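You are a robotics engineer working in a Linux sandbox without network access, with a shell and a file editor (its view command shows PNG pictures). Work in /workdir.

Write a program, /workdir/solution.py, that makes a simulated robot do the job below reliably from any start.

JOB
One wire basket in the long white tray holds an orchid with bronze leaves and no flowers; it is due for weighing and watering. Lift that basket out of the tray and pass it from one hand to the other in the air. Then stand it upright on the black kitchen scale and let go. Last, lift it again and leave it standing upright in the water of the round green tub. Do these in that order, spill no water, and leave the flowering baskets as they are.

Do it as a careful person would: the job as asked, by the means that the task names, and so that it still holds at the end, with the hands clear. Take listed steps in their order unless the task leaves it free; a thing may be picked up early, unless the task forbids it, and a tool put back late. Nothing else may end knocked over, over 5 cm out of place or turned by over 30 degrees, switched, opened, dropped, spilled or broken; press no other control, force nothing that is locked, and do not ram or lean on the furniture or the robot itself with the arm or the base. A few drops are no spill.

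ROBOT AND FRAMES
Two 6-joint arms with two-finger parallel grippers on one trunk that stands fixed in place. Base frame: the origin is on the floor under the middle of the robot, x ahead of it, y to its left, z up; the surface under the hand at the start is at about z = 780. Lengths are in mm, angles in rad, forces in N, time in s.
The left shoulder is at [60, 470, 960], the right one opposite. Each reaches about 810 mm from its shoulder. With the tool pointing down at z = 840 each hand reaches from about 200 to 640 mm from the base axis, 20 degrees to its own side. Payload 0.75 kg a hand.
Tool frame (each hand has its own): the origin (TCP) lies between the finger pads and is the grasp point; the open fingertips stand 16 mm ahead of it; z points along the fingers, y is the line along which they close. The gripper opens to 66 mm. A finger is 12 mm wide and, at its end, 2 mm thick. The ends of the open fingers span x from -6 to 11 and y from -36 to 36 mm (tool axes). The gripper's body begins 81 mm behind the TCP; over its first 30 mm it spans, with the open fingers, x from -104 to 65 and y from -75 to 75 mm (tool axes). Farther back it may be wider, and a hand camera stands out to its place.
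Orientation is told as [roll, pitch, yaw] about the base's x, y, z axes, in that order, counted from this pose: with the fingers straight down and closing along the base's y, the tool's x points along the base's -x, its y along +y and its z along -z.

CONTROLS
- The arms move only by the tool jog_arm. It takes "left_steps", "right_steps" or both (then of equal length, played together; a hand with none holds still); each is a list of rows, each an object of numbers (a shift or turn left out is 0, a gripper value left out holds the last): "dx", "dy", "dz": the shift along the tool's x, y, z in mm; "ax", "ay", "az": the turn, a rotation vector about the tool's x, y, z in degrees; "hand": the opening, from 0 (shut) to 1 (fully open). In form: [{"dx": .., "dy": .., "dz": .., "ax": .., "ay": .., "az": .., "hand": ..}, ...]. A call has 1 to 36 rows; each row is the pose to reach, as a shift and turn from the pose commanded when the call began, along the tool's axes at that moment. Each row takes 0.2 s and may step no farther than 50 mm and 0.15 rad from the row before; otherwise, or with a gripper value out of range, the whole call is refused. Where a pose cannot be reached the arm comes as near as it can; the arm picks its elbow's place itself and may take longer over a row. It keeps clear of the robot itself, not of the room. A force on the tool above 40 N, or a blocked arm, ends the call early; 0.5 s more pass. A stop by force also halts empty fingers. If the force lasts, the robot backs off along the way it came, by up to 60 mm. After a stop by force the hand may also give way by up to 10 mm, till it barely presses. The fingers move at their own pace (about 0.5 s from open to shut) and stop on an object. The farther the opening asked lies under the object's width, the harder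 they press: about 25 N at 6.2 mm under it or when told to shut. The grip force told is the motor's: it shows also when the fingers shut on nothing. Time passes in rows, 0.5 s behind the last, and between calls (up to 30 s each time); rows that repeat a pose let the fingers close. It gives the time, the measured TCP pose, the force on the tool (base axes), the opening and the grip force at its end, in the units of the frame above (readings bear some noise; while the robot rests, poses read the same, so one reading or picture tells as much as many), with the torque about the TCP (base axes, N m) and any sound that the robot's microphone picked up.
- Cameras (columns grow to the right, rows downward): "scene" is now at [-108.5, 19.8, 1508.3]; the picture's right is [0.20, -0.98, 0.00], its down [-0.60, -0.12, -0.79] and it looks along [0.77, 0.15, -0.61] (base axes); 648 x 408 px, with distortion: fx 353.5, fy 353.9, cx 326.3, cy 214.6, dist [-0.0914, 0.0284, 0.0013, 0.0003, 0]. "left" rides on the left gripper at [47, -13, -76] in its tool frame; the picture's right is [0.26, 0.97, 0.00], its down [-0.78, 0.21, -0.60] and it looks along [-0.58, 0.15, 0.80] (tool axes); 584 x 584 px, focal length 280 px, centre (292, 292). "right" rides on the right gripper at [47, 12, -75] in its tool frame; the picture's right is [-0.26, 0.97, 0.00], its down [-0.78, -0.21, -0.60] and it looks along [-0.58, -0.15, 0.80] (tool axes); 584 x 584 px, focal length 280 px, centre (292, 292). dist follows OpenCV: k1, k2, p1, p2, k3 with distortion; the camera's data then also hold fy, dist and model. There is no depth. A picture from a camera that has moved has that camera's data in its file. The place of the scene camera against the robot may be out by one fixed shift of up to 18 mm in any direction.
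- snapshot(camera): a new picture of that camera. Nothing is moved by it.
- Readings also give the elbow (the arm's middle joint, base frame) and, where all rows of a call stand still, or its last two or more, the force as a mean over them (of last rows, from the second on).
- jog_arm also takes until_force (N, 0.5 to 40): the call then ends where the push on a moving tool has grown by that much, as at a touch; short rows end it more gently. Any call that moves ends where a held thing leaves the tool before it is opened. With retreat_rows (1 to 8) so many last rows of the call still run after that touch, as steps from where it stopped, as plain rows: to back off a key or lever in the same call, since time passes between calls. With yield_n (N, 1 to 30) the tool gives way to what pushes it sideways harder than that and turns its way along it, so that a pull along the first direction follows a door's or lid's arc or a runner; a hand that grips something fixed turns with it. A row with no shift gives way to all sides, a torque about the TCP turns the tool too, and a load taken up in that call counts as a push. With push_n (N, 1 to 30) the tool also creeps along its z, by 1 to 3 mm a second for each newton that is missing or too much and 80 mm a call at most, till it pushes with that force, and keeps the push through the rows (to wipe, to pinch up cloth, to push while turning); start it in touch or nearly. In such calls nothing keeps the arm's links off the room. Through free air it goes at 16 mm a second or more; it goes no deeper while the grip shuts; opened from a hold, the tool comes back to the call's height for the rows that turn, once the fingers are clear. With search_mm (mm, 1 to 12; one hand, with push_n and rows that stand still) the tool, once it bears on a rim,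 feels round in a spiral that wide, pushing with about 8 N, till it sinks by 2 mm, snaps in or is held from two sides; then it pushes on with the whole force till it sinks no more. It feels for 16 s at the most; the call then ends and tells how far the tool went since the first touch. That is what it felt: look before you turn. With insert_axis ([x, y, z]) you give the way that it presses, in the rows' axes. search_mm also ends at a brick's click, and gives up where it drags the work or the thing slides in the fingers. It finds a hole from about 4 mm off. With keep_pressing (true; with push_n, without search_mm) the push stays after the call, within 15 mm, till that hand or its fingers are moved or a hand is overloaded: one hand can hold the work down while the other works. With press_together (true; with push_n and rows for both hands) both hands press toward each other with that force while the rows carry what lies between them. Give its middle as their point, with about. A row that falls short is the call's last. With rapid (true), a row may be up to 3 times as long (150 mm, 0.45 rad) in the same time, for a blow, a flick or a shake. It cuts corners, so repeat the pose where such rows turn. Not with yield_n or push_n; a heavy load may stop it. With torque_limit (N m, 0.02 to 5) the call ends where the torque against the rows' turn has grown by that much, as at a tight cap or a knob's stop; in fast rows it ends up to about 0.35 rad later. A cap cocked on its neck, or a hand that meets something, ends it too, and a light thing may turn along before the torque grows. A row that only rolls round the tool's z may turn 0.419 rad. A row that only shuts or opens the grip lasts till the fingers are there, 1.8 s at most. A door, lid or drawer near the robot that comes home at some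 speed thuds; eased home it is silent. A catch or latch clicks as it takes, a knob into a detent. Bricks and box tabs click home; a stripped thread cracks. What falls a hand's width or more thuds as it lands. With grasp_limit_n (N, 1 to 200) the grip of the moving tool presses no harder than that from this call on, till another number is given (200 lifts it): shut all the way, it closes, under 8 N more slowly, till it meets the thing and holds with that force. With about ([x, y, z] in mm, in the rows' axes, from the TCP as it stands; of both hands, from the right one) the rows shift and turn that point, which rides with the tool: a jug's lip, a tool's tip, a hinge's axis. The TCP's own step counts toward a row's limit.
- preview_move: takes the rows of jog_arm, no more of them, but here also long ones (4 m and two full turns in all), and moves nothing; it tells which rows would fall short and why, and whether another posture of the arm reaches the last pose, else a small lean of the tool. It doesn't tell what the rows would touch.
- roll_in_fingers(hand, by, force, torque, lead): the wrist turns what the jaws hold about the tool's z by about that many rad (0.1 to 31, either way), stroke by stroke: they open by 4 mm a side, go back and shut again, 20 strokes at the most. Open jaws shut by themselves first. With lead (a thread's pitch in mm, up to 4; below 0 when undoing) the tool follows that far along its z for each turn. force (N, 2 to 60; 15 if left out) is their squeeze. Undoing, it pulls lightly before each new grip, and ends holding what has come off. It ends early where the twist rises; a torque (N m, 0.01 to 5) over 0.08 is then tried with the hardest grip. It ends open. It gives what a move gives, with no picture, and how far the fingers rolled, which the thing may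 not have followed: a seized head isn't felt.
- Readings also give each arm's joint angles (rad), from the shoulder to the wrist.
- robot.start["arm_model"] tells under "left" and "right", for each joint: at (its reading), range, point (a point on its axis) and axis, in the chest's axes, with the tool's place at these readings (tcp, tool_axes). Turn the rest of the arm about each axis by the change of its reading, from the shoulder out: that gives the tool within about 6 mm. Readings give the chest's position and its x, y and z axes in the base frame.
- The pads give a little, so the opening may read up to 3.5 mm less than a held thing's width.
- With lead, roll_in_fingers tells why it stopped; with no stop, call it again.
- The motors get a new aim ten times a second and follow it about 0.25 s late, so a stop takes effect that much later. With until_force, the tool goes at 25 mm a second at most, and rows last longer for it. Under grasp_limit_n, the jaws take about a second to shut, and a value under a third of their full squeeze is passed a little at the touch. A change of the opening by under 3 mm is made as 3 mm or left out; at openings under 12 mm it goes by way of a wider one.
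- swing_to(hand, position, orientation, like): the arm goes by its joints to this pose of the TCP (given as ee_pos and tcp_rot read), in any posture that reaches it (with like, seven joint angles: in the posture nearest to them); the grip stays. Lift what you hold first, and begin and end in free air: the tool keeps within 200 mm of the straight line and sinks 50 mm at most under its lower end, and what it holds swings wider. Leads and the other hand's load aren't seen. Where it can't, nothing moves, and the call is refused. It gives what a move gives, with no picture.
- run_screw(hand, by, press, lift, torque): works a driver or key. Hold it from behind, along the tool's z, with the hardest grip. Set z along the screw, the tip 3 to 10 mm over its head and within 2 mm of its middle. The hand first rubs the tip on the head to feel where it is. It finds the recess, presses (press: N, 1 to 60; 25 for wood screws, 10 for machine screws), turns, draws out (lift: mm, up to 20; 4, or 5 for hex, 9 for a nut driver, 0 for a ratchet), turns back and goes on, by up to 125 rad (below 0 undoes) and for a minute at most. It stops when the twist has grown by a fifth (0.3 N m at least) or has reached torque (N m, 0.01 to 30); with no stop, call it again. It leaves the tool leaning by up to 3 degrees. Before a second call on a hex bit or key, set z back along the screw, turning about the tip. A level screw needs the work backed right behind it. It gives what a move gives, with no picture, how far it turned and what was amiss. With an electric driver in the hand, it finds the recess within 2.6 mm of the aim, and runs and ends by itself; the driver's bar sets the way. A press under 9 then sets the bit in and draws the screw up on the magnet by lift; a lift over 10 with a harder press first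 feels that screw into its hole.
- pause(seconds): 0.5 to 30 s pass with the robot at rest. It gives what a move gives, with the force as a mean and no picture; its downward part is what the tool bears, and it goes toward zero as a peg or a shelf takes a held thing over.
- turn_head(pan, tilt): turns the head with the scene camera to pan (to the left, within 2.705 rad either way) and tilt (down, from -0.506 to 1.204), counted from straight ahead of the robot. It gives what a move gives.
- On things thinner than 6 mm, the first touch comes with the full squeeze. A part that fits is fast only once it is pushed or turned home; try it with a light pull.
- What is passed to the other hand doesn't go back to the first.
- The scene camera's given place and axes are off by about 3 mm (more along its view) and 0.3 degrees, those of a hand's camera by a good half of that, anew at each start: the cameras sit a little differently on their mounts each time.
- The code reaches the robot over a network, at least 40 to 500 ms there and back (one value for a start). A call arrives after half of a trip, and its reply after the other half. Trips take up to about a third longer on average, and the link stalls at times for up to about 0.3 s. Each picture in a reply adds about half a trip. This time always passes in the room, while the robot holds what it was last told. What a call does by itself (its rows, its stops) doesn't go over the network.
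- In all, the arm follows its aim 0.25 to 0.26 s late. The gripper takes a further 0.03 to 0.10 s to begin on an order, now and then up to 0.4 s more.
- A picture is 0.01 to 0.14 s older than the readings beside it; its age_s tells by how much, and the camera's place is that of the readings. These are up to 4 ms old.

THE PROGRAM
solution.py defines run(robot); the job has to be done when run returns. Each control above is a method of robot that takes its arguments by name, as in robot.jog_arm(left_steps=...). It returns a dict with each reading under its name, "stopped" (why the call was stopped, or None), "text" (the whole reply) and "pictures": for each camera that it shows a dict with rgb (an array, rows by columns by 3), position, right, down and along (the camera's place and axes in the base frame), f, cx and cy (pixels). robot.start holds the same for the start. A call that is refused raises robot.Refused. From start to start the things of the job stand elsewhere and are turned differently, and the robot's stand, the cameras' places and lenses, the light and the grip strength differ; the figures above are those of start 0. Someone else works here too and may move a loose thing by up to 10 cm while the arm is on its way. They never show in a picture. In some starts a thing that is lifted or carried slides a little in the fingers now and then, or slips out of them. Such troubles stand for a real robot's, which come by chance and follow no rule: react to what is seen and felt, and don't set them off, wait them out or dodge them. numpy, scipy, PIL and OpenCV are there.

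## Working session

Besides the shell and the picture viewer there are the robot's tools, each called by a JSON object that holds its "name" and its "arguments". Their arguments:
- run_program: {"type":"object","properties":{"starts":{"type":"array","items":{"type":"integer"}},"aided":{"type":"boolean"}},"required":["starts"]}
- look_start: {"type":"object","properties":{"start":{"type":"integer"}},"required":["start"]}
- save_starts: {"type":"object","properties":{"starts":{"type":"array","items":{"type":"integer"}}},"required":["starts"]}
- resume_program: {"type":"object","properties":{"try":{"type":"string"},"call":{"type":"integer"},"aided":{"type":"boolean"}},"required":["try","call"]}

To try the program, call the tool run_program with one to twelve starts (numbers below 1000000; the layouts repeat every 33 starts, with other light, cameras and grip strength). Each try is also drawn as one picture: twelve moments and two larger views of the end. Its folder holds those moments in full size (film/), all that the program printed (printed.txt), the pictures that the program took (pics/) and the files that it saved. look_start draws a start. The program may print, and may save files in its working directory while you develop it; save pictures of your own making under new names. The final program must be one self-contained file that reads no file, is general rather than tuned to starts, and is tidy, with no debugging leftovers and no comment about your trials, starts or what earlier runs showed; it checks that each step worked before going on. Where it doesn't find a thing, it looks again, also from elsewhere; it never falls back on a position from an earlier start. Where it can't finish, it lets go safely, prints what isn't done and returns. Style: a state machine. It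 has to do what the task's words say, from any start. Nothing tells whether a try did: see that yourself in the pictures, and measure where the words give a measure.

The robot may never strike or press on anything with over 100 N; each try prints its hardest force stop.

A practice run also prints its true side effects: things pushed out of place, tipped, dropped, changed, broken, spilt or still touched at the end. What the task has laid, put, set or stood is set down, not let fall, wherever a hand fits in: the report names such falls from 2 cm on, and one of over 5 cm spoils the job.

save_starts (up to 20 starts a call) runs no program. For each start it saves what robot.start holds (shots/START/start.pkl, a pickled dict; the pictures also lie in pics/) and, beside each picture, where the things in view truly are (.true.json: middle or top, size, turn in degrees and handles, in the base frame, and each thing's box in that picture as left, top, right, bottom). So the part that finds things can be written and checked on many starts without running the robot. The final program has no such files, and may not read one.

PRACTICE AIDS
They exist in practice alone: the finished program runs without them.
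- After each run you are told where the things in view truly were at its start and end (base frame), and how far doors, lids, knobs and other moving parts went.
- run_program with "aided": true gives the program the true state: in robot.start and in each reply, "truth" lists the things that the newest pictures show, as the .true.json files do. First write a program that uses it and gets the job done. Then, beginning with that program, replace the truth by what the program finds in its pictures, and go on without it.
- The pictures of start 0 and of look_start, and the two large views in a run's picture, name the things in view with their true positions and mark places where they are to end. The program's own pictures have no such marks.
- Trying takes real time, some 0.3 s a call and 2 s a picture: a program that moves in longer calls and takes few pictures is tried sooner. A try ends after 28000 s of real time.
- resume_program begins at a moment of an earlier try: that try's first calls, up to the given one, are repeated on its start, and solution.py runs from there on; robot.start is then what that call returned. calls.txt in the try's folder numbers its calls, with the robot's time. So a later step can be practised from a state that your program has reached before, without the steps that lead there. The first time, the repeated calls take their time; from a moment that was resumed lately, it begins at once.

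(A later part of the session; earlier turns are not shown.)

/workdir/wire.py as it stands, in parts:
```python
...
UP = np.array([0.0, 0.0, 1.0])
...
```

View /workdir/v/a.png

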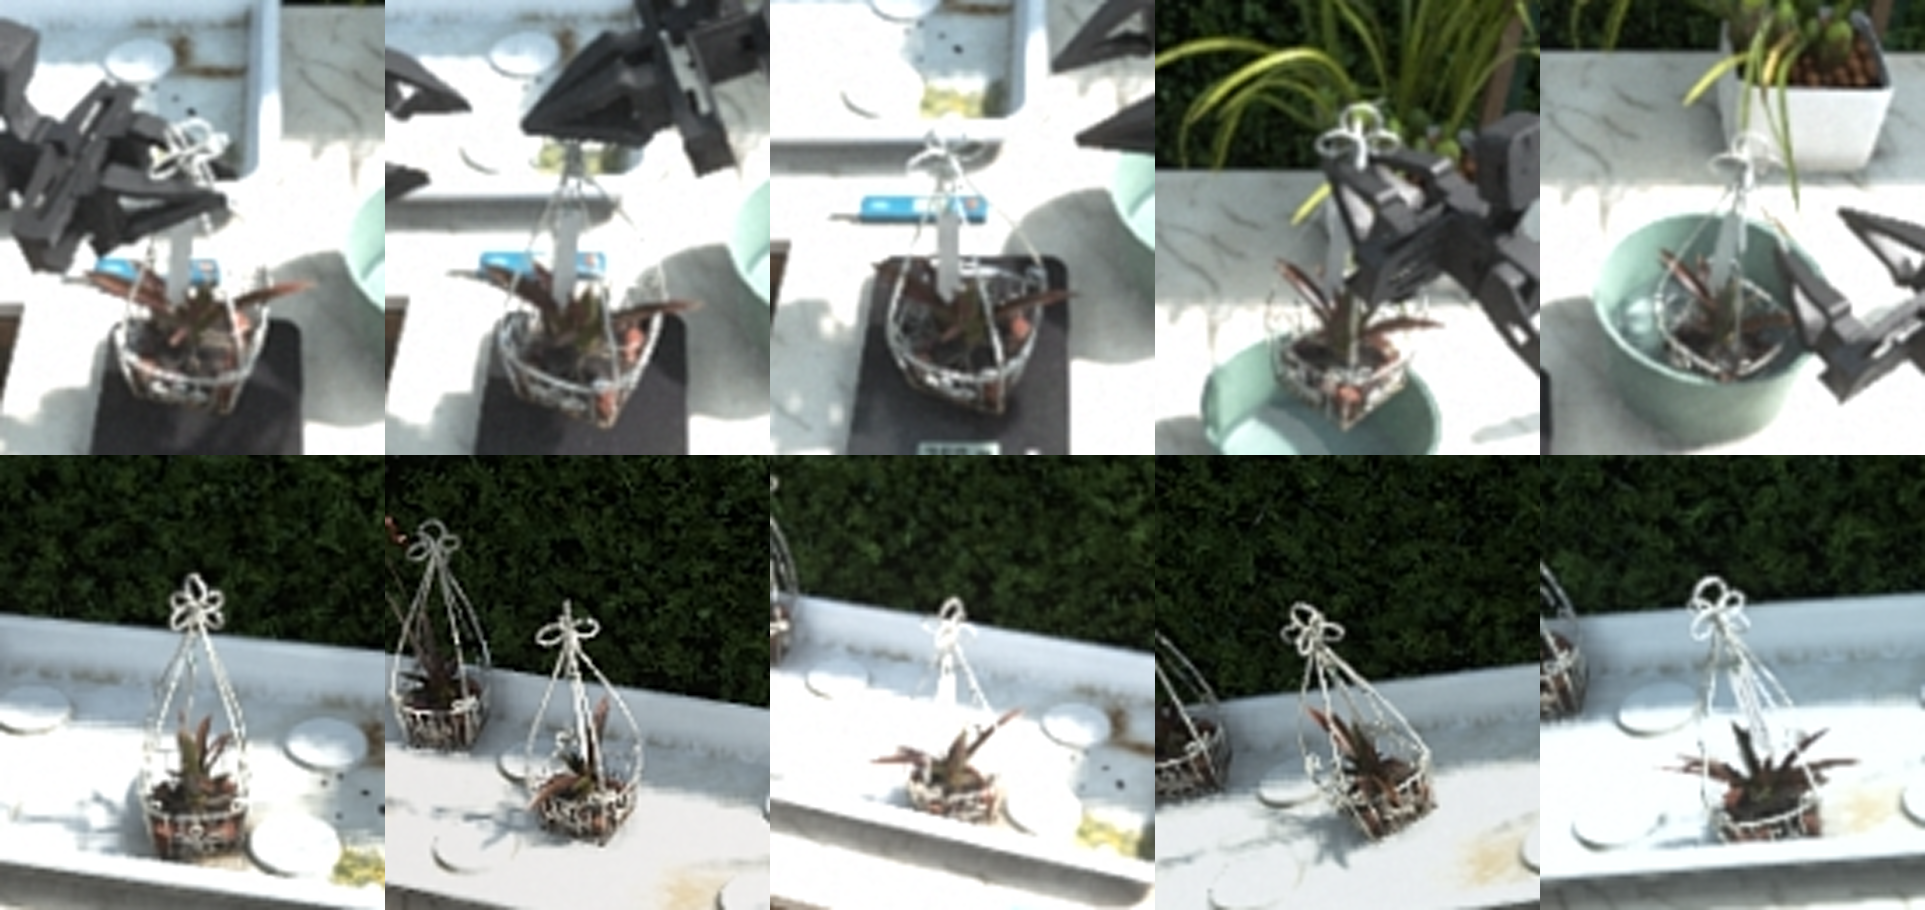

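```bash
cd /workdir && cat > table.py <<'E'
from arm import *

TABLE_Z, PAN_Z, FLOOR_Z, RIM_Z = 780.0, 798.0, 784.0, 883.0
CELL = 2.5
GRID = np.stack(np.meshgrid(np.arange(100, 1150, CELL), np.arange(-650, 1050, CELL), indexing='ij'), axis=-1)
PATCH = np.stack(np.meshgrid(*[np.arange(-80, 81) * CELL] * 2, indexing='ij'), axis=-1)


def ramp(value, low, high):
    return np.clip((value - low) / (high - low), 0, 1).astype(np.float32)


def mean_over(image, shape):
    """The mean of a top view over a shape laid around each of its cells."""
    return cv2.filter2D(image, -1, (shape / shape.sum()).astype(np.float32), borderType=cv2.BORDER_CONSTANT)


def peak(score):
    cell = np.unravel_index(score.argmax(), score.shape)
    return score[cell], GRID[cell]


class TableView:
    """Finds things in one picture of the scene camera, by way of top views of level planes."""

    def __init__(self, pic):
        self.pic, self.eye = pic, np.array(pic['position'])
        self.axes = np.array([pic['right'], pic['down'], pic['along']])
        rgb = pic['rgb'].astype(np.float32)
        light = rgb.mean(axis=2)
        white = np.percentile(light, 94)
        tint = np.median((rgb / (light[..., None] + 1))[(light > 0.55 * white) & (rgb.max(axis=2) < 245)], axis=0)
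        self.rgb = rgb / tint / white

    def pixels(self, P):
        C = (P - self.eye) @ self.axes.T
        x, y = np.moveaxis(np.clip(C[..., :2] / np.maximum(C[..., 2:], 1), -1.6, 1.6), -1, 0)
        k1, k2, p1, p2, k3 = self.pic.get('dist', [0] * 5)
        r2 = x * x + y * y
        radial = 1 + r2 * (k1 + r2 * (k2 + r2 * k3))
        u = self.pic['cx'] + self.pic['f'] * (x * radial + 2 * p1 * x * y + p2 * (r2 + 2 * x * x))
        v = self.pic['cy'] + self.pic.get('fy', self.pic['f']) * (y * radial + p1 * (r2 + 2 * y * y) + 2 * p2 * x * y)
        return np.stack([u, v], axis=-1).astype(np.float32)

    def plan(self, z):
        """The red, green and blue planes of the top view at height z."""
        u = self.pixels(np.dstack([GRID, np.full(GRID.shape[:2], z)]))
        return np.moveaxis(cv2.remap(self.rgb.astype(np.float32), u, None, cv2.INTER_LINEAR), -1, 0)

    def carried(self, P, z):
        """Where points appear in the top view at height z."""
        return (self.eye + (P - self.eye) * (self.eye[2] - z) / (self.eye[2] - P[..., 2:]))[..., :2]

    def pan(self):
        """The middle of the scale's pan: a black oblong on the white table, with the display at its near end."""
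        light = self.plan((TABLE_Z + PAN_Z) / 2).mean(axis=0)
        dark = ramp(light, 0.55, 0.35)
        fits = []
        for angle in np.radians(np.arange(-45, 46, 5)):
            along = np.array([np.cos(angle), np.sin(angle)])
            beyond = np.maximum(np.abs(PATCH @ along) - 115, np.abs(PATCH @ [-along[1], along[0]]) - 86)
            inside = (beyond < 0) * (0.2 + (beyond > -20))
            fits.append(peak(mean_over(dark, inside) - mean_over(dark, (beyond > 0) & (beyond < 20))) + (along,))
        score, middle, along = max(fits, key=lambda fit: fit[0])
        self.score = score
        return np.r_[middle + 18 * along, PAN_Z] if score > 0.5 else None

    def tub(self):
        """The middle of the tub's floor: the outline of a mint green, round, tapering wall."""
        r, g, b = self.plan(RIM_Z)
        mint = ramp((g - r) / (g + 0.01), 0.05, 0.12) * ramp(b / (g + 0.01), 0.7, 0.8) * ramp(g - b, -0.02, 0.01) * ramp(g, 0.15, 0.25)
        _, middle = peak(mean_over(mint, np.linalg.norm(PATCH, axis=-1) < 100))
        for _ in range(2):
            foot = self.carried(np.r_[middle, TABLE_Z], RIM_Z) - middle
            beyond = np.min([np.linalg.norm(PATCH - s * foot, axis=-1) - 100 + 30 * s for s in np.linspace(0, 1, 9)], axis=0)
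            inside = (beyond < 0) * (0.2 + (beyond > -20))
            score, middle = peak(mean_over(mint, inside) - mean_over(mint, (beyond > 0) & (beyond < 20)))
        self.score = score;self.dbg=mint
        return np.r_[middle, FLOOR_Z] if score > 0.4 else None

    def plant(self, near):
        """The foot of a basket that is about at near: the middle of its reddish stones and leaves."""
        r, g, b = self.plan(near[2] + 55)
        red = ramp((r - (g + b) / 2) / (r + 0.15), 0.04, 0.16) * ramp(g, 0.8, 0.6)
        red = cv2.GaussianBlur(cv2.morphologyEx(red, cv2.MORPH_CLOSE, np.ones((7, 7))), (0, 0), 2)
        middle = near[:2]
        for _ in range(8):
            weight = red * ramp(np.linalg.norm(GRID - middle, axis=-1), 80, 45)
            middle = (weight[..., None] * GRID).sum((0, 1)) / (weight.sum() + 1e-6)
        self.score = weight.sum() * CELL ** 2;self.dbg=red
        return np.r_[middle, near[2]] if self.score > 1000 else None

    def baskets(self):
        """The feet of the baskets on a white ground, strongest first, each with the area of its flowers in mm²."""
        r, g, b = self.plan(FLOOR_Z + 45)
        radius = np.linalg.norm(PATCH, axis=-1)
        filled = mean_over(ramp(g, 0.6, 0.35) * ramp(r - b, -0.02, 0.02) * ramp(r - g, -0.03, 0.0), radius < 40)
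        score = filled * ramp(mean_over(ramp(g, 0.35, 0.5), (radius > 65) & (radius < 90)), 0.4, 0.75)
        feet = []
        self.dbg=score.copy();self.scores=[]
        while score.max() > 0.2:
            self.scores.append(score.max())
            feet.append(np.r_[peak(score)[1], FLOOR_Z])
            score[np.linalg.norm(GRID - feet[-1][:2], axis=-1) < 95] = 0
        r, g, b = np.moveaxis(self.rgb, -1, 0)
        petals = np.argwhere((r - g > 0.2) & (r > 1.45 * g) & (b > 0.93 * g))[:, ::-1]
        self.petals=petals
        flowers = np.zeros(len(feet))
        if feet and len(petals):
            stems = self.pixels(np.array(feet)[:, None] + np.outer(np.arange(40, 260, 10), UP))
            size = np.linalg.norm(np.array(feet) - self.eye, axis=1) / self.pic['f']
            apart = np.linalg.norm(stems[:, :, None] - petals, axis=-1).min(axis=1) * size[:, None]
            flowers = ((apart == apart.min(axis=0)) & (apart < 130)).sum(axis=1) * size ** 2
        return list(zip(feet, flowers))
E
cat > ttest.py <<'E'
from table import *
import pickle,json,time
np.set_printoptions(precision=0,suppress=True,linewidth=200)
ims=[]
for s in range(20):
    d=pickle.load(open(f'shots/{s}/start.pkl','rb'));T=json.load(open(f'shots/{s}/pics/000_scene.true.json'));T=T if isinstance(T,list) else T['things']
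    T={t['name']:t for t in T};V=TableView(d['pictures']['scene']);t0=time.time()
    pan=V.pan();s1=V.score;tub=V.tub();s2=V.score;mint=V.dbg;B=V.baskets();sc=V.dbg
    c=np.array(T['bronze wing basket']['centre'][:2]);tp=np.array(T['kitchen scale pan']['top']);tt=tp+[102,-220,-14]
    f=V.plant(np.r_[c+15,784]);s3=V.score
    print(s,'pan %.2f'%s1,(pan-tp)[:2],'tub %.2f'%s2,tub is not None and (tub-tt)[:2],'plant %.0f'%s3,f is not None and f[:2]-c,[(tuple((b[:2]-c).astype(int).tolist()),int(a),round(float(x),2)) for (b,a),x in zip(B,V.scores)])
    if s in(0,4,7,9):
        im=np.dstack(V.plan(830.)[::-1])*230
        ims.append(np.hstack([im,np.dstack([sc*1.5,mint,V.dbg])*255])[::-1,::-1])
cv2.imwrite('v/a.png',np.vstack(ims))
E
python3 ttest.py
```

```text
0 pan 0.82 [5. 2.] tub 0.16 False plant 4870 [-32. -14.] [((150, 621), 1501, 0.87), ((148, 321), 0, 0.84), ((-4, 1), 0, 0.79), ((-32, 424), 64, 0.77), ((-139, 299), 937, 0.58), ((-287, -8), 0, 0.57), ((-139, 204), 0, 0.52), ((228, 374), 984, 0.5), ((-139, 34), 0, 0.48), ((-139, -61), 0, 0.45), ((108, -181), 0, 0.42), ((-104, -598), 0, 0.42), ((-242, -478), 0, 0.42), ((-137, -171), 0, 0.41), ((-314, -138), 0, 0.39), ((-419, -261), 0, 0.34), ((-257, -326), 0, 0.34), ((-417, -141), 0, 0.31), ((88, 24), 0, 0.31), ((45, 479), 0, 0.3), ((-159, -321), 0, 0.29), ((-342, -368), 0, 0.25), ((83, -368), 0, 0.25), ((-52, -711), 0, 0.24), ((248, 684), 0, 0.24), ((-169, 394), 32, 0.23)]
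1 pan 0.75 [2. 5.] tub 0.55 [0. 2.] plant 5970 [-38.  -6.] [((79, 590), 2252, 0.9), ((-21, 2), 0, 0.86), ((-118, 380), 765, 0.83), ((74, 285), 1150, 0.68), ((-211, 215), 431, 0.6), ((-41, 435), 57, 0.58), ((-353, -40), 0, 0.57), ((-583, -622), 0, 0.52), ((-211, 30), 0, 0.48), ((39, -205), 0, 0.47), ((-211, -85), 0, 0.47), ((-93, -805), 0, 0.45), ((-573, -717), 0, 0.43), ((-208, 310), 76, 0.42), ((-206, -202), 0, 0.41), ((-146, -345), 0, 0.38), ((-233, 122), 0, 0.36), ((69, 35), 0, 0.35), ((-383, -167), 0, 0.33), ((-398, -397), 0, 0.32), ((-558, -812), 0, 0.3), ((-583, -527), 0, 0.29), ((-73, -617), 0, 0.27), ((-241, -340), 0, 0.26), ((-481, -167), 0, 0.22), ((-481, -287), 0, 0.22)]
2 pan 0.80 [0. 0.] tub 0.64 [-2. -2.] plant 4703 [-24.  -3.] [((66, 196), 0, 0.85), ((74, 494), 896, 0.84), ((-113, 304), 0, 0.73), ((-8, 4), 0, 0.72), ((-366, -133), 0, 0.57), ((-103, -911), 0, 0.54), ((144, 251), 986, 0.52), ((-221, 111), 215, 0.52), ((-216, 206), 703, 0.47), ((26, -303), 0, 0.43), ((-221, -173), 0, 0.42), ((-221, -76), 0, 0.41), ((-188, -438), 0, 0.4), ((-36, -836), 0, 0.39), ((151, 549), 0, 0.37), ((-396, -263), 0, 0.36), ((-218, -293), 0, 0.34), ((-43, 369), 0, 0.31), ((-243, 19), 0, 0.31), ((31, -931), 0, 0.3), ((-386, -453), 0, 0.29), ((-93, -441), 0, 0.28), ((-251, 296), 423, 0.28), ((-108, -658), 0, 0.27), ((-496, -386), 0, 0.21)]
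3 pan 0.81 [5. 2.] tub 0.42 [5. 2.] plant 3522 [-33. -12.] [((-566, -751), 0, 0.89), ((-59, 326), 629, 0.77), ((123, 519), 1018, 0.76), ((-569, -656), 0, 0.76), ((126, 229), 0, 0.76), ((-9, -1), 0, 0.76), ((-554, -846), 0, 0.7), ((-319, -106), 0, 0.57), ((-566, -561), 0, 0.47), ((208, 276), 1082, 0.36), ((-174, 159), 438, 0.35), ((81, -273), 0, 0.34), ((78, 36), 0, 0.31), ((221, 586), 0, 0.27), ((-199, 316), 449, 0.26), ((-311, -241), 0, 0.26), ((-446, -363), 0, 0.25), ((23, 374), 0, 0.23), ((-544, -468), 0, 0.23), ((-184, -353), 0, 0.22), ((-71, -716), 0, 0.21), ((-446, -241), 0, 0.2)]
4 pan 0.75 [10. 10.] tub 0.68 [8. 5.] plant 4895 [10.  3.] [((118, 302), 0, 0.94), ((121, 602), 287, 0.86), ((-41, -3), 0, 0.84), ((-81, 389), 797, 0.79), ((53, 9), 0, 0.66), ((-4, 444), 0, 0.58), ((-319, -25), 0, 0.57), ((-171, 267), 1103, 0.57), ((-59, -795), 0, 0.55), ((78, -185), 0, 0.53), ((-171, 172), 0, 0.49), ((-286, -320), 0, 0.47), ((-174, -85), 0, 0.46), ((-174, 19), 0, 0.46), ((-171, -185), 9, 0.44), ((-364, -375), 0, 0.43), ((-546, -665), 0, 0.43), ((218, 364), 2376, 0.42), ((-119, -325), 0, 0.41), ((196, 662), 0, 0.36), ((-556, -570), 0, 0.33), ((-534, -760), 0, 0.32), ((-69, -523), 0, 0.32), ((-346, -153), 0, 0.32), ((-449, -153), 0, 0.31), ((-176, -793), 0, 0.3), ((-449, -273), 6, 0.26), ((-199, 392), 13, 0.26), ((-79, -228), 0, 0.26), ((-24, -633), 0, 0.25), ((118, 79), 0, 0.22)]
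5 pan 0.79 [ 5. 12.] tub 0.55 [2. 8.] plant 4904 [-22.   8.] [((113, 252), 0, 0.87), ((111, 557), 0, 0.82), ((-91, 337), 1302, 0.75), ((-39, 4), 0, 0.74), ((-566, -663), 0, 0.59), ((-324, -80), 0, 0.57), ((-19, 399), 0, 0.55), ((-179, 184), 607, 0.55), ((-554, -758), 0, 0.48), ((71, -250), 0, 0.47), ((-181, -133), 0, 0.44), ((-179, -35), 0, 0.43), ((-219, -365), 0, 0.41), ((-179, 89), 0, 0.41), ((-354, -210), 0, 0.41), ((191, 314), 1933, 0.4), ((53, 27), 0, 0.37), ((-179, -248), 0, 0.37), ((96, -910), 0, 0.35), ((-561, -568), 0, 0.35), ((-539, -853), 0, 0.33), ((-169, 279), 0, 0.33), ((-361, -425), 0, 0.31), ((-456, -333), 0, 0.27), ((-456, -213), 0, 0.26), ((-61, -880), 0, 0.23), ((-206, 367), 0, 0.21)]
6 pan 0.81 [ 5. 15.] tub 0.76 [ 8. 10.] plant 3782 [19. 22.] [((97, 234), 0, 0.9), ((99, 536), 2298, 0.83), ((-83, 349), 456, 0.74), ((24, 21), 0, 0.73), ((4, -923), 0, 0.73), ((-340, -101), 0, 0.56), ((-193, 179), 159, 0.53), ((-133, -856), 0, 0.52), ((-55, -801), 0, 0.5), ((-68, -1), 0, 0.49), ((-568, -686), 0, 0.46), ((64, -263), 0, 0.41), ((-193, -61), 0, 0.4), ((-560, -781), 0, 0.4), ((192, 296), 2133, 0.39), ((174, 596), 0, 0.37), ((-193, 84), 0, 0.37), ((-140, -378), 0, 0.36), ((-195, -156), 0, 0.34), ((0, 396), 0, 0.34), ((94, 86), 0, 0.34), ((-228, -848), 0, 0.33), ((-365, -228), 0, 0.31), ((-223, 329), 1248, 0.31), ((-470, -233), 0, 0.29), ((-545, -876), 0, 0.28), ((-188, -268), 0, 0.27), ((-360, -428), 0, 0.27), ((-565, -591), 0, 0.26), ((9, -731), 0, 0.26), ((-468, -353), 0, 0.25), ((-120, -516), 0, 0.25), ((-105, 256), 1292, 0.24), ((-310, -896), 0, 0.2)]
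7 pan 0.82 [10. 12.] tub 0.52 [ 8. 10.] plant 4263 [-8.  8.] [((250, 365), 653, 0.82), ((250, 678), 0, 0.78), ((173, 623), 961, 0.61), ((-257, -2), 0, 0.57), ((165, 323), 408, 0.56), ((-2, -532), 0, 0.53), ((15, 20), 0, 0.5), ((-9, 428), 364, 0.49), ((-134, 435), 170, 0.49), ((-262, -137), 0, 0.49), ((-22, -317), 0, 0.45), ((35, -799), 0, 0.42), ((125, -734), 0, 0.36), ((-109, -457), 0, 0.34), ((-382, -254), 0, 0.33), ((-262, -239), 0, 0.32), ((175, -444), 0, 0.31), ((130, -587), 0, 0.3), ((143, -172), 0, 0.29), ((-462, -342), 0, 0.26), ((335, 735), 0, 0.24), ((-374, -142), 0, 0.24), ((-114, -339), 0, 0.22), ((-104, 265), 106, 0.22), ((73, 475), 0, 0.21)]
8 pan 0.78 [5. 5.] tub 0.70 [5. 0.] plant 4923 [-25. -17.] [((65, 220), 0, 0.88), ((65, 520), 1071, 0.86), ((5, -2), 0, 0.75), ((-119, 330), 58, 0.71), ((-614, -677), 0, 0.59), ((-372, -112), 0, 0.57), ((-227, 148), 726, 0.51), ((-607, -772), 0, 0.5), ((23, -284), 0, 0.45), ((-187, -419), 0, 0.45), ((-227, -54), 0, 0.44), ((-227, -149), 0, 0.42), ((-274, -927), 0, 0.41), ((88, 45), 0, 0.41), ((-227, 53), 0, 0.39), ((138, 283), 1879, 0.39), ((-402, -247), 0, 0.38), ((143, 575), 0, 0.37), ((-224, -277), 0, 0.37), ((-587, -877), 0, 0.36), ((-609, -582), 0, 0.35), ((-177, -934), 0, 0.35), ((-112, -864), 0, 0.34), ((-37, 378), 0, 0.34), ((-222, 243), 923, 0.31), ((-412, -457), 0, 0.28), ((-502, -364), 0, 0.26), ((-254, 333), 68, 0.25), ((13, -917), 0, 0.22), ((-87, -24), 0, 0.22), ((-104, -612), 0, 0.22)]
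9 pan 0.81 [ 2. -5.] tub 0.59 [  0. -10.] plant 3593 [ 0. -6.] [((12, -1), 0, 0.88), ((180, 538), 1404, 0.8), ((180, 248), 0, 0.78), ((-7, 348), 0, 0.7), ((12, -856), 0, 0.59), ((-252, -79), 0, 0.57), ((257, 303), 1801, 0.56), ((-490, -544), 0, 0.54), ((-492, -639), 0, 0.49), ((-107, 183), 336, 0.45), ((142, -251), 0, 0.43), ((272, 618), 0, 0.42), ((-472, -734), 0, 0.38), ((10, -416), 0, 0.38), ((-107, -126), 0, 0.35), ((-107, 88), 0, 0.34), ((-277, -214), 0, 0.33), ((-482, -449), 0, 0.33), ((-282, -424), 0, 0.32), ((-42, -609), 0, 0.32), ((-107, -31), 0, 0.3), ((72, 401), 0, 0.3), ((-140, 343), 823, 0.29), ((-190, -376), 0, 0.28), ((-455, -829), 0, 0.28), ((-102, -244), 0, 0.26), ((-377, -334), 0, 0.26), ((80, -679), 0, 0.25), ((-75, 273), 1014, 0.22), ((-377, -214), 0, 0.21), ((-85, -426), 0, 0.2)]
10 pan 0.70 [0. 8.] tub 0.69 [-2.  2.] plant 2421 [ 6. 13.] [((17, 16), 0, 0.74), ((-67, 371), 0, 0.68), ((-357, -86), 0, 0.56), ((77, 243), 0, 0.44), ((82, 546), 1558, 0.41), ((-120, 291), 1075, 0.39), ((37, -254), 0, 0.37), ((-75, -9), 0, 0.34), ((150, 308), 1078, 0.29), ((170, 623), 0, 0.2)]
11 pan 0.82 [12.  2.] tub 0.47 [15. -2.] plant 4150 [ -6. -13.] [((-507, -726), 0, 0.89), ((188, 248), 0, 0.85), ((190, 546), 1122, 0.84), ((-507, -631), 0, 0.82), ((-4, -1), 0, 0.75), ((-497, -821), 0, 0.73), ((0, 353), 325, 0.72), ((-507, -536), 0, 0.62), ((-252, -81), 0, 0.57), ((265, 303), 1371, 0.56), ((-102, 211), 939, 0.52), ((-102, -44), 0, 0.44), ((-102, 116), 0, 0.43), ((148, -254), 0, 0.43), ((268, 601), 0, 0.42), ((83, 401), 0, 0.41), ((-277, -216), 0, 0.38), ((-104, -139), 0, 0.38), ((83, 36), 0, 0.38), ((-99, -249), 0, 0.37), ((-384, -334), 0, 0.37), ((-89, -366), 0, 0.36), ((-384, -216), 0, 0.33), ((-184, -376), 0, 0.3), ((-492, -441), 0, 0.3), ((-279, -424), 0, 0.27),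 ((-129, 346), 875, 0.27), ((-164, -539), 0, 0.26)]
12 pan 0.86 [ 8. -2.] tub 0.21 False plant 2341 [-10. -22.] [((257, 316), 941, 0.86), ((180, 576), 1251, 0.8), ((-525, -741), 0, 0.72), ((172, 273), 204, 0.68), ((262, 623), 0, 0.64), ((-5, -6), 0, 0.59), ((-527, -559), 0, 0.59), ((-512, -836), 0, 0.57), ((2, 381), 0, 0.57), ((-262, -54), 0, 0.56), ((-130, -641), 0, 0.54), ((-272, -561), 0, 0.48), ((-270, -189), 0, 0.43), ((-390, -306), 0, 0.43), ((-510, -464), 0, 0.42), ((-495, -649), 0, 0.42), ((-390, -191), 0, 0.4), ((-135, 381), 460, 0.38), ((-277, -401), 0, 0.38), ((-182, -386), 0, 0.35), ((-40, -724), 0, 0.35), ((140, -226), 0, 0.32), ((-105, 196), 47, 0.31), ((187, -821), 0, 0.31), ((-267, -291), 0, 0.28), ((-102, 291), 646, 0.27), ((-105, -101), 0, 0.26), ((-502, -369), 0, 0.25), ((-105, 101), 0, 0.24), ((-105, -209), 0, 0.24), ((-102, -6), 0, 0.23), ((-90, -364), 0, 0.23), ((77, 41), 0, 0.23)]
13 pan 0.72 [12. 10.] tub 0.44 [12.  5.] plant 3436 [-7. 11.] [((164, 227), 0, 0.84), ((-16, 340), 197, 0.79), ((161, 527), 2201, 0.78), ((-516, -797), 0, 0.7), ((-3, 7), 0, 0.69), ((-273, -105), 0, 0.58), ((-128, 175), 813, 0.56), ((-508, -702), 0, 0.51), ((119, -275), 0, 0.5), ((-128, -60), 0, 0.44), ((-128, -155), 0, 0.4), ((-133, 55), 0, 0.39), ((244, 280), 1286, 0.36), ((-126, -267), 0, 0.35), ((-316, -465), 0, 0.33), ((71, 377), 0, 0.31), ((-503, -607), 0, 0.31), ((-191, -402), 0, 0.26), ((-303, -235), 0, 0.25), ((-123, 270), 278, 0.25), ((89, 30), 0, 0.24), ((-406, -232), 0, 0.24), ((-138, -865), 0, 0.23), ((-406, -357), 0, 0.23), ((239, 582), 0, 0.2)]
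14 pan 0.73 [10.  5.] tub 0.57 [10.  2.] plant 4243 [12. -1.] [((139, 302), 0, 0.88), ((-43, -5), 0, 0.78), ((-43, 412), 465, 0.76), ((-543, -723), 0, 0.72), ((52, 9), 0, 0.63), ((-150, 247), 1038, 0.62), ((-533, -818), 0, 0.58), ((144, 582), 0, 0.58), ((-293, -28), 0, 0.57), ((99, -195), 0, 0.51), ((-155, 22), 0, 0.49), ((-545, -628), 0, 0.49), ((-150, 152), 0, 0.49), ((-153, -80), 0, 0.46), ((-190, -308), 0, 0.41), ((37, 464), 0, 0.41), ((-155, -833), 0, 0.4), ((-333, -388), 0, 0.4), ((-145, -195), 0, 0.37), ((224, 372), 2146, 0.36), ((44, -850), 0, 0.32), ((-325, -155), 0, 0.28), ((-143, 342), 231, 0.27), ((-425, -158), 0, 0.26), ((-425, -278), 0, 0.25), ((-265, -850), 206, 0.25), ((-50, -765), 0, 0.22), ((-35, -590), 0, 0.22), ((-523, -535), 0, 0.22), ((117, 79), 0, 0.22)]
15 pan 0.69 [ 8. 12.] tub 0.60 [8. 5.] plant 3055 [-18. -23.] [((-4, 408), 490, 0.81), ((-511, -724), 0, 0.74), ((1, 3), 0, 0.73), ((-519, -629), 0, 0.64), ((166, 291), 1094, 0.63), ((-264, -34), 0, 0.56), ((128, -204), 0, 0.46), ((-126, 241), 995, 0.45), ((86, 48), 0, 0.42), ((-514, -534), 0, 0.33), ((81, 451), 0, 0.31), ((-196, -321), 0, 0.29), ((73, -344), 0, 0.26), ((-131, -34), 0, 0.25), ((-9, -804), 0, 0.25), ((-126, 146), 0, 0.23), ((-121, -204), 0, 0.21)]
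16 pan 0.75 [12. 10.] tub 0.58 [12.  5.] plant 6391 [-18.   0.] [((143, 299), 0, 0.93), ((-21, 14), 0, 0.73), ((-149, 229), 190, 0.64), ((-26, -803), 0, 0.57), ((-529, -610), 0, 0.57), ((-149, 17), 0, 0.57), ((-291, -30), 0, 0.56), ((-149, 134), 0, 0.55), ((-149, -78), 0, 0.54), ((18, -600), 0, 0.53), ((-146, -190), 0, 0.49), ((103, -198), 0, 0.48), ((-516, -705), 0, 0.48), ((-331, -380), 0, 0.45), ((238, 364), 0, 0.4), ((-321, -160), 0, 0.4), ((-31, -358), 0, 0.36), ((-504, -800), 0, 0.35), ((-249, -315), 0, 0.31), ((-529, -515), 0, 0.3), ((-424, -280), 0, 0.29), ((-39, 362), 2173, 0.29), ((-126, -355), 0, 0.26), ((161, -630), 0, 0.25), ((73, 17), 0, 0.24), ((-184, -820), 0, 0.23), ((-119, -540), 0, 0.21)]
17 pan 0.71 [12.  2.] tub 0.52 [12. -2.] plant 5144 [-18. -17.] [((175, 589), 1886, 0.85), ((-4, -6), 0, 0.81), ((173, 289), 0, 0.81), ((-7, 399), 409, 0.77), ((-504, -736), 0, 0.66), ((-114, 236), 797, 0.63), ((-259, -36), 0, 0.58), ((133, -206), 0, 0.5), ((-124, 4), 0, 0.49), ((-517, -641), 0, 0.49), ((-114, 99), 0, 0.45), ((-119, -91), 0, 0.45), ((-114, -203), 7, 0.38), ((250, 349), 1360, 0.37), ((85, 26), 0, 0.36), ((75, 446), 0, 0.34), ((-169, -316), 0, 0.33), ((-107, 331), 299, 0.32), ((-304, -398), 0, 0.31), ((-289, -163), 0, 0.31), ((253, 644), 0, 0.29), ((-392, -166), 0, 0.27), ((-162, -811), 0, 0.27), ((-392, -286), 0, 0.26), ((-494, -548), 0, 0.25), ((-507, -831), 0, 0.22)]
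18 pan 0.81 [5. 2.] tub 0.49 [-2.  0.] plant 3710 [-28.  -2.] [((125, 263), 1238, 0.78), ((128, 583), 0, 0.72), ((58, 518), 1019, 0.61), ((-384, -104), 0, 0.56), ((-52, -789), 0, 0.55), ((15, 11), 0, 0.53), ((43, 216), 402, 0.51), ((-137, -869), 0, 0.5), ((-622, -456), 0, 0.49), ((-132, 331), 559, 0.47), ((-262, 328), 664, 0.45), ((-619, -551), 0, 0.44), ((-394, -239), 0, 0.43), ((-232, -389), 0, 0.42), ((-242, -559), 0, 0.41), ((-612, -646), 0, 0.37), ((-614, -769), 0, 0.33), ((13, -276), 0, 0.3), ((-594, -864), 0, 0.29), ((-127, -596), 0, 0.28), ((-509, -354), 0, 0.27), ((-392, -341), 0, 0.26), ((-77, -11), 0, 0.25), ((-507, -239), 0, 0.24), ((-219, -916), 0, 0.22), ((-234, 151), 148, 0.21)]
19 pan 0.76 [12. -2.] tub 0.47 [18. -8.] plant 4946 [23.  4.] [((139, 507), 2454, 0.9), ((139, 209), 0, 0.87), ((-545, -725), 0, 0.86), ((34, -3), 0, 0.78), ((-38, 314), 326, 0.77), ((-548, -630), 0, 0.73), ((-533, -820), 0, 0.7), ((-295, -123), 0, 0.58), ((-150, 167), 981, 0.51), ((222, 259), 1570, 0.47), ((-545, -535), 0, 0.45), ((104, -293), 0, 0.41), ((-150, 72), 0, 0.38), ((-58, -25), 0, 0.38), ((-15, -688), 0, 0.36), ((-148, -70), 0, 0.36), ((-428, -375), 0, 0.33), ((-320, -255), 0, 0.31), ((-148, -165), 0, 0.29), ((-428, -255), 0, 0.28), ((47, 357), 0, 0.28), ((222, 554), 0, 0.27), ((-178, -328), 0, 0.25), ((-180, 294), 103, 0.23), ((-285, -483), 0, 0.2)][ WARN:0@14.562] global loadsave.cpp:1063 imwrite_ Unsupported depth image for selected encoder is fallbacked to CV_8U.
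```

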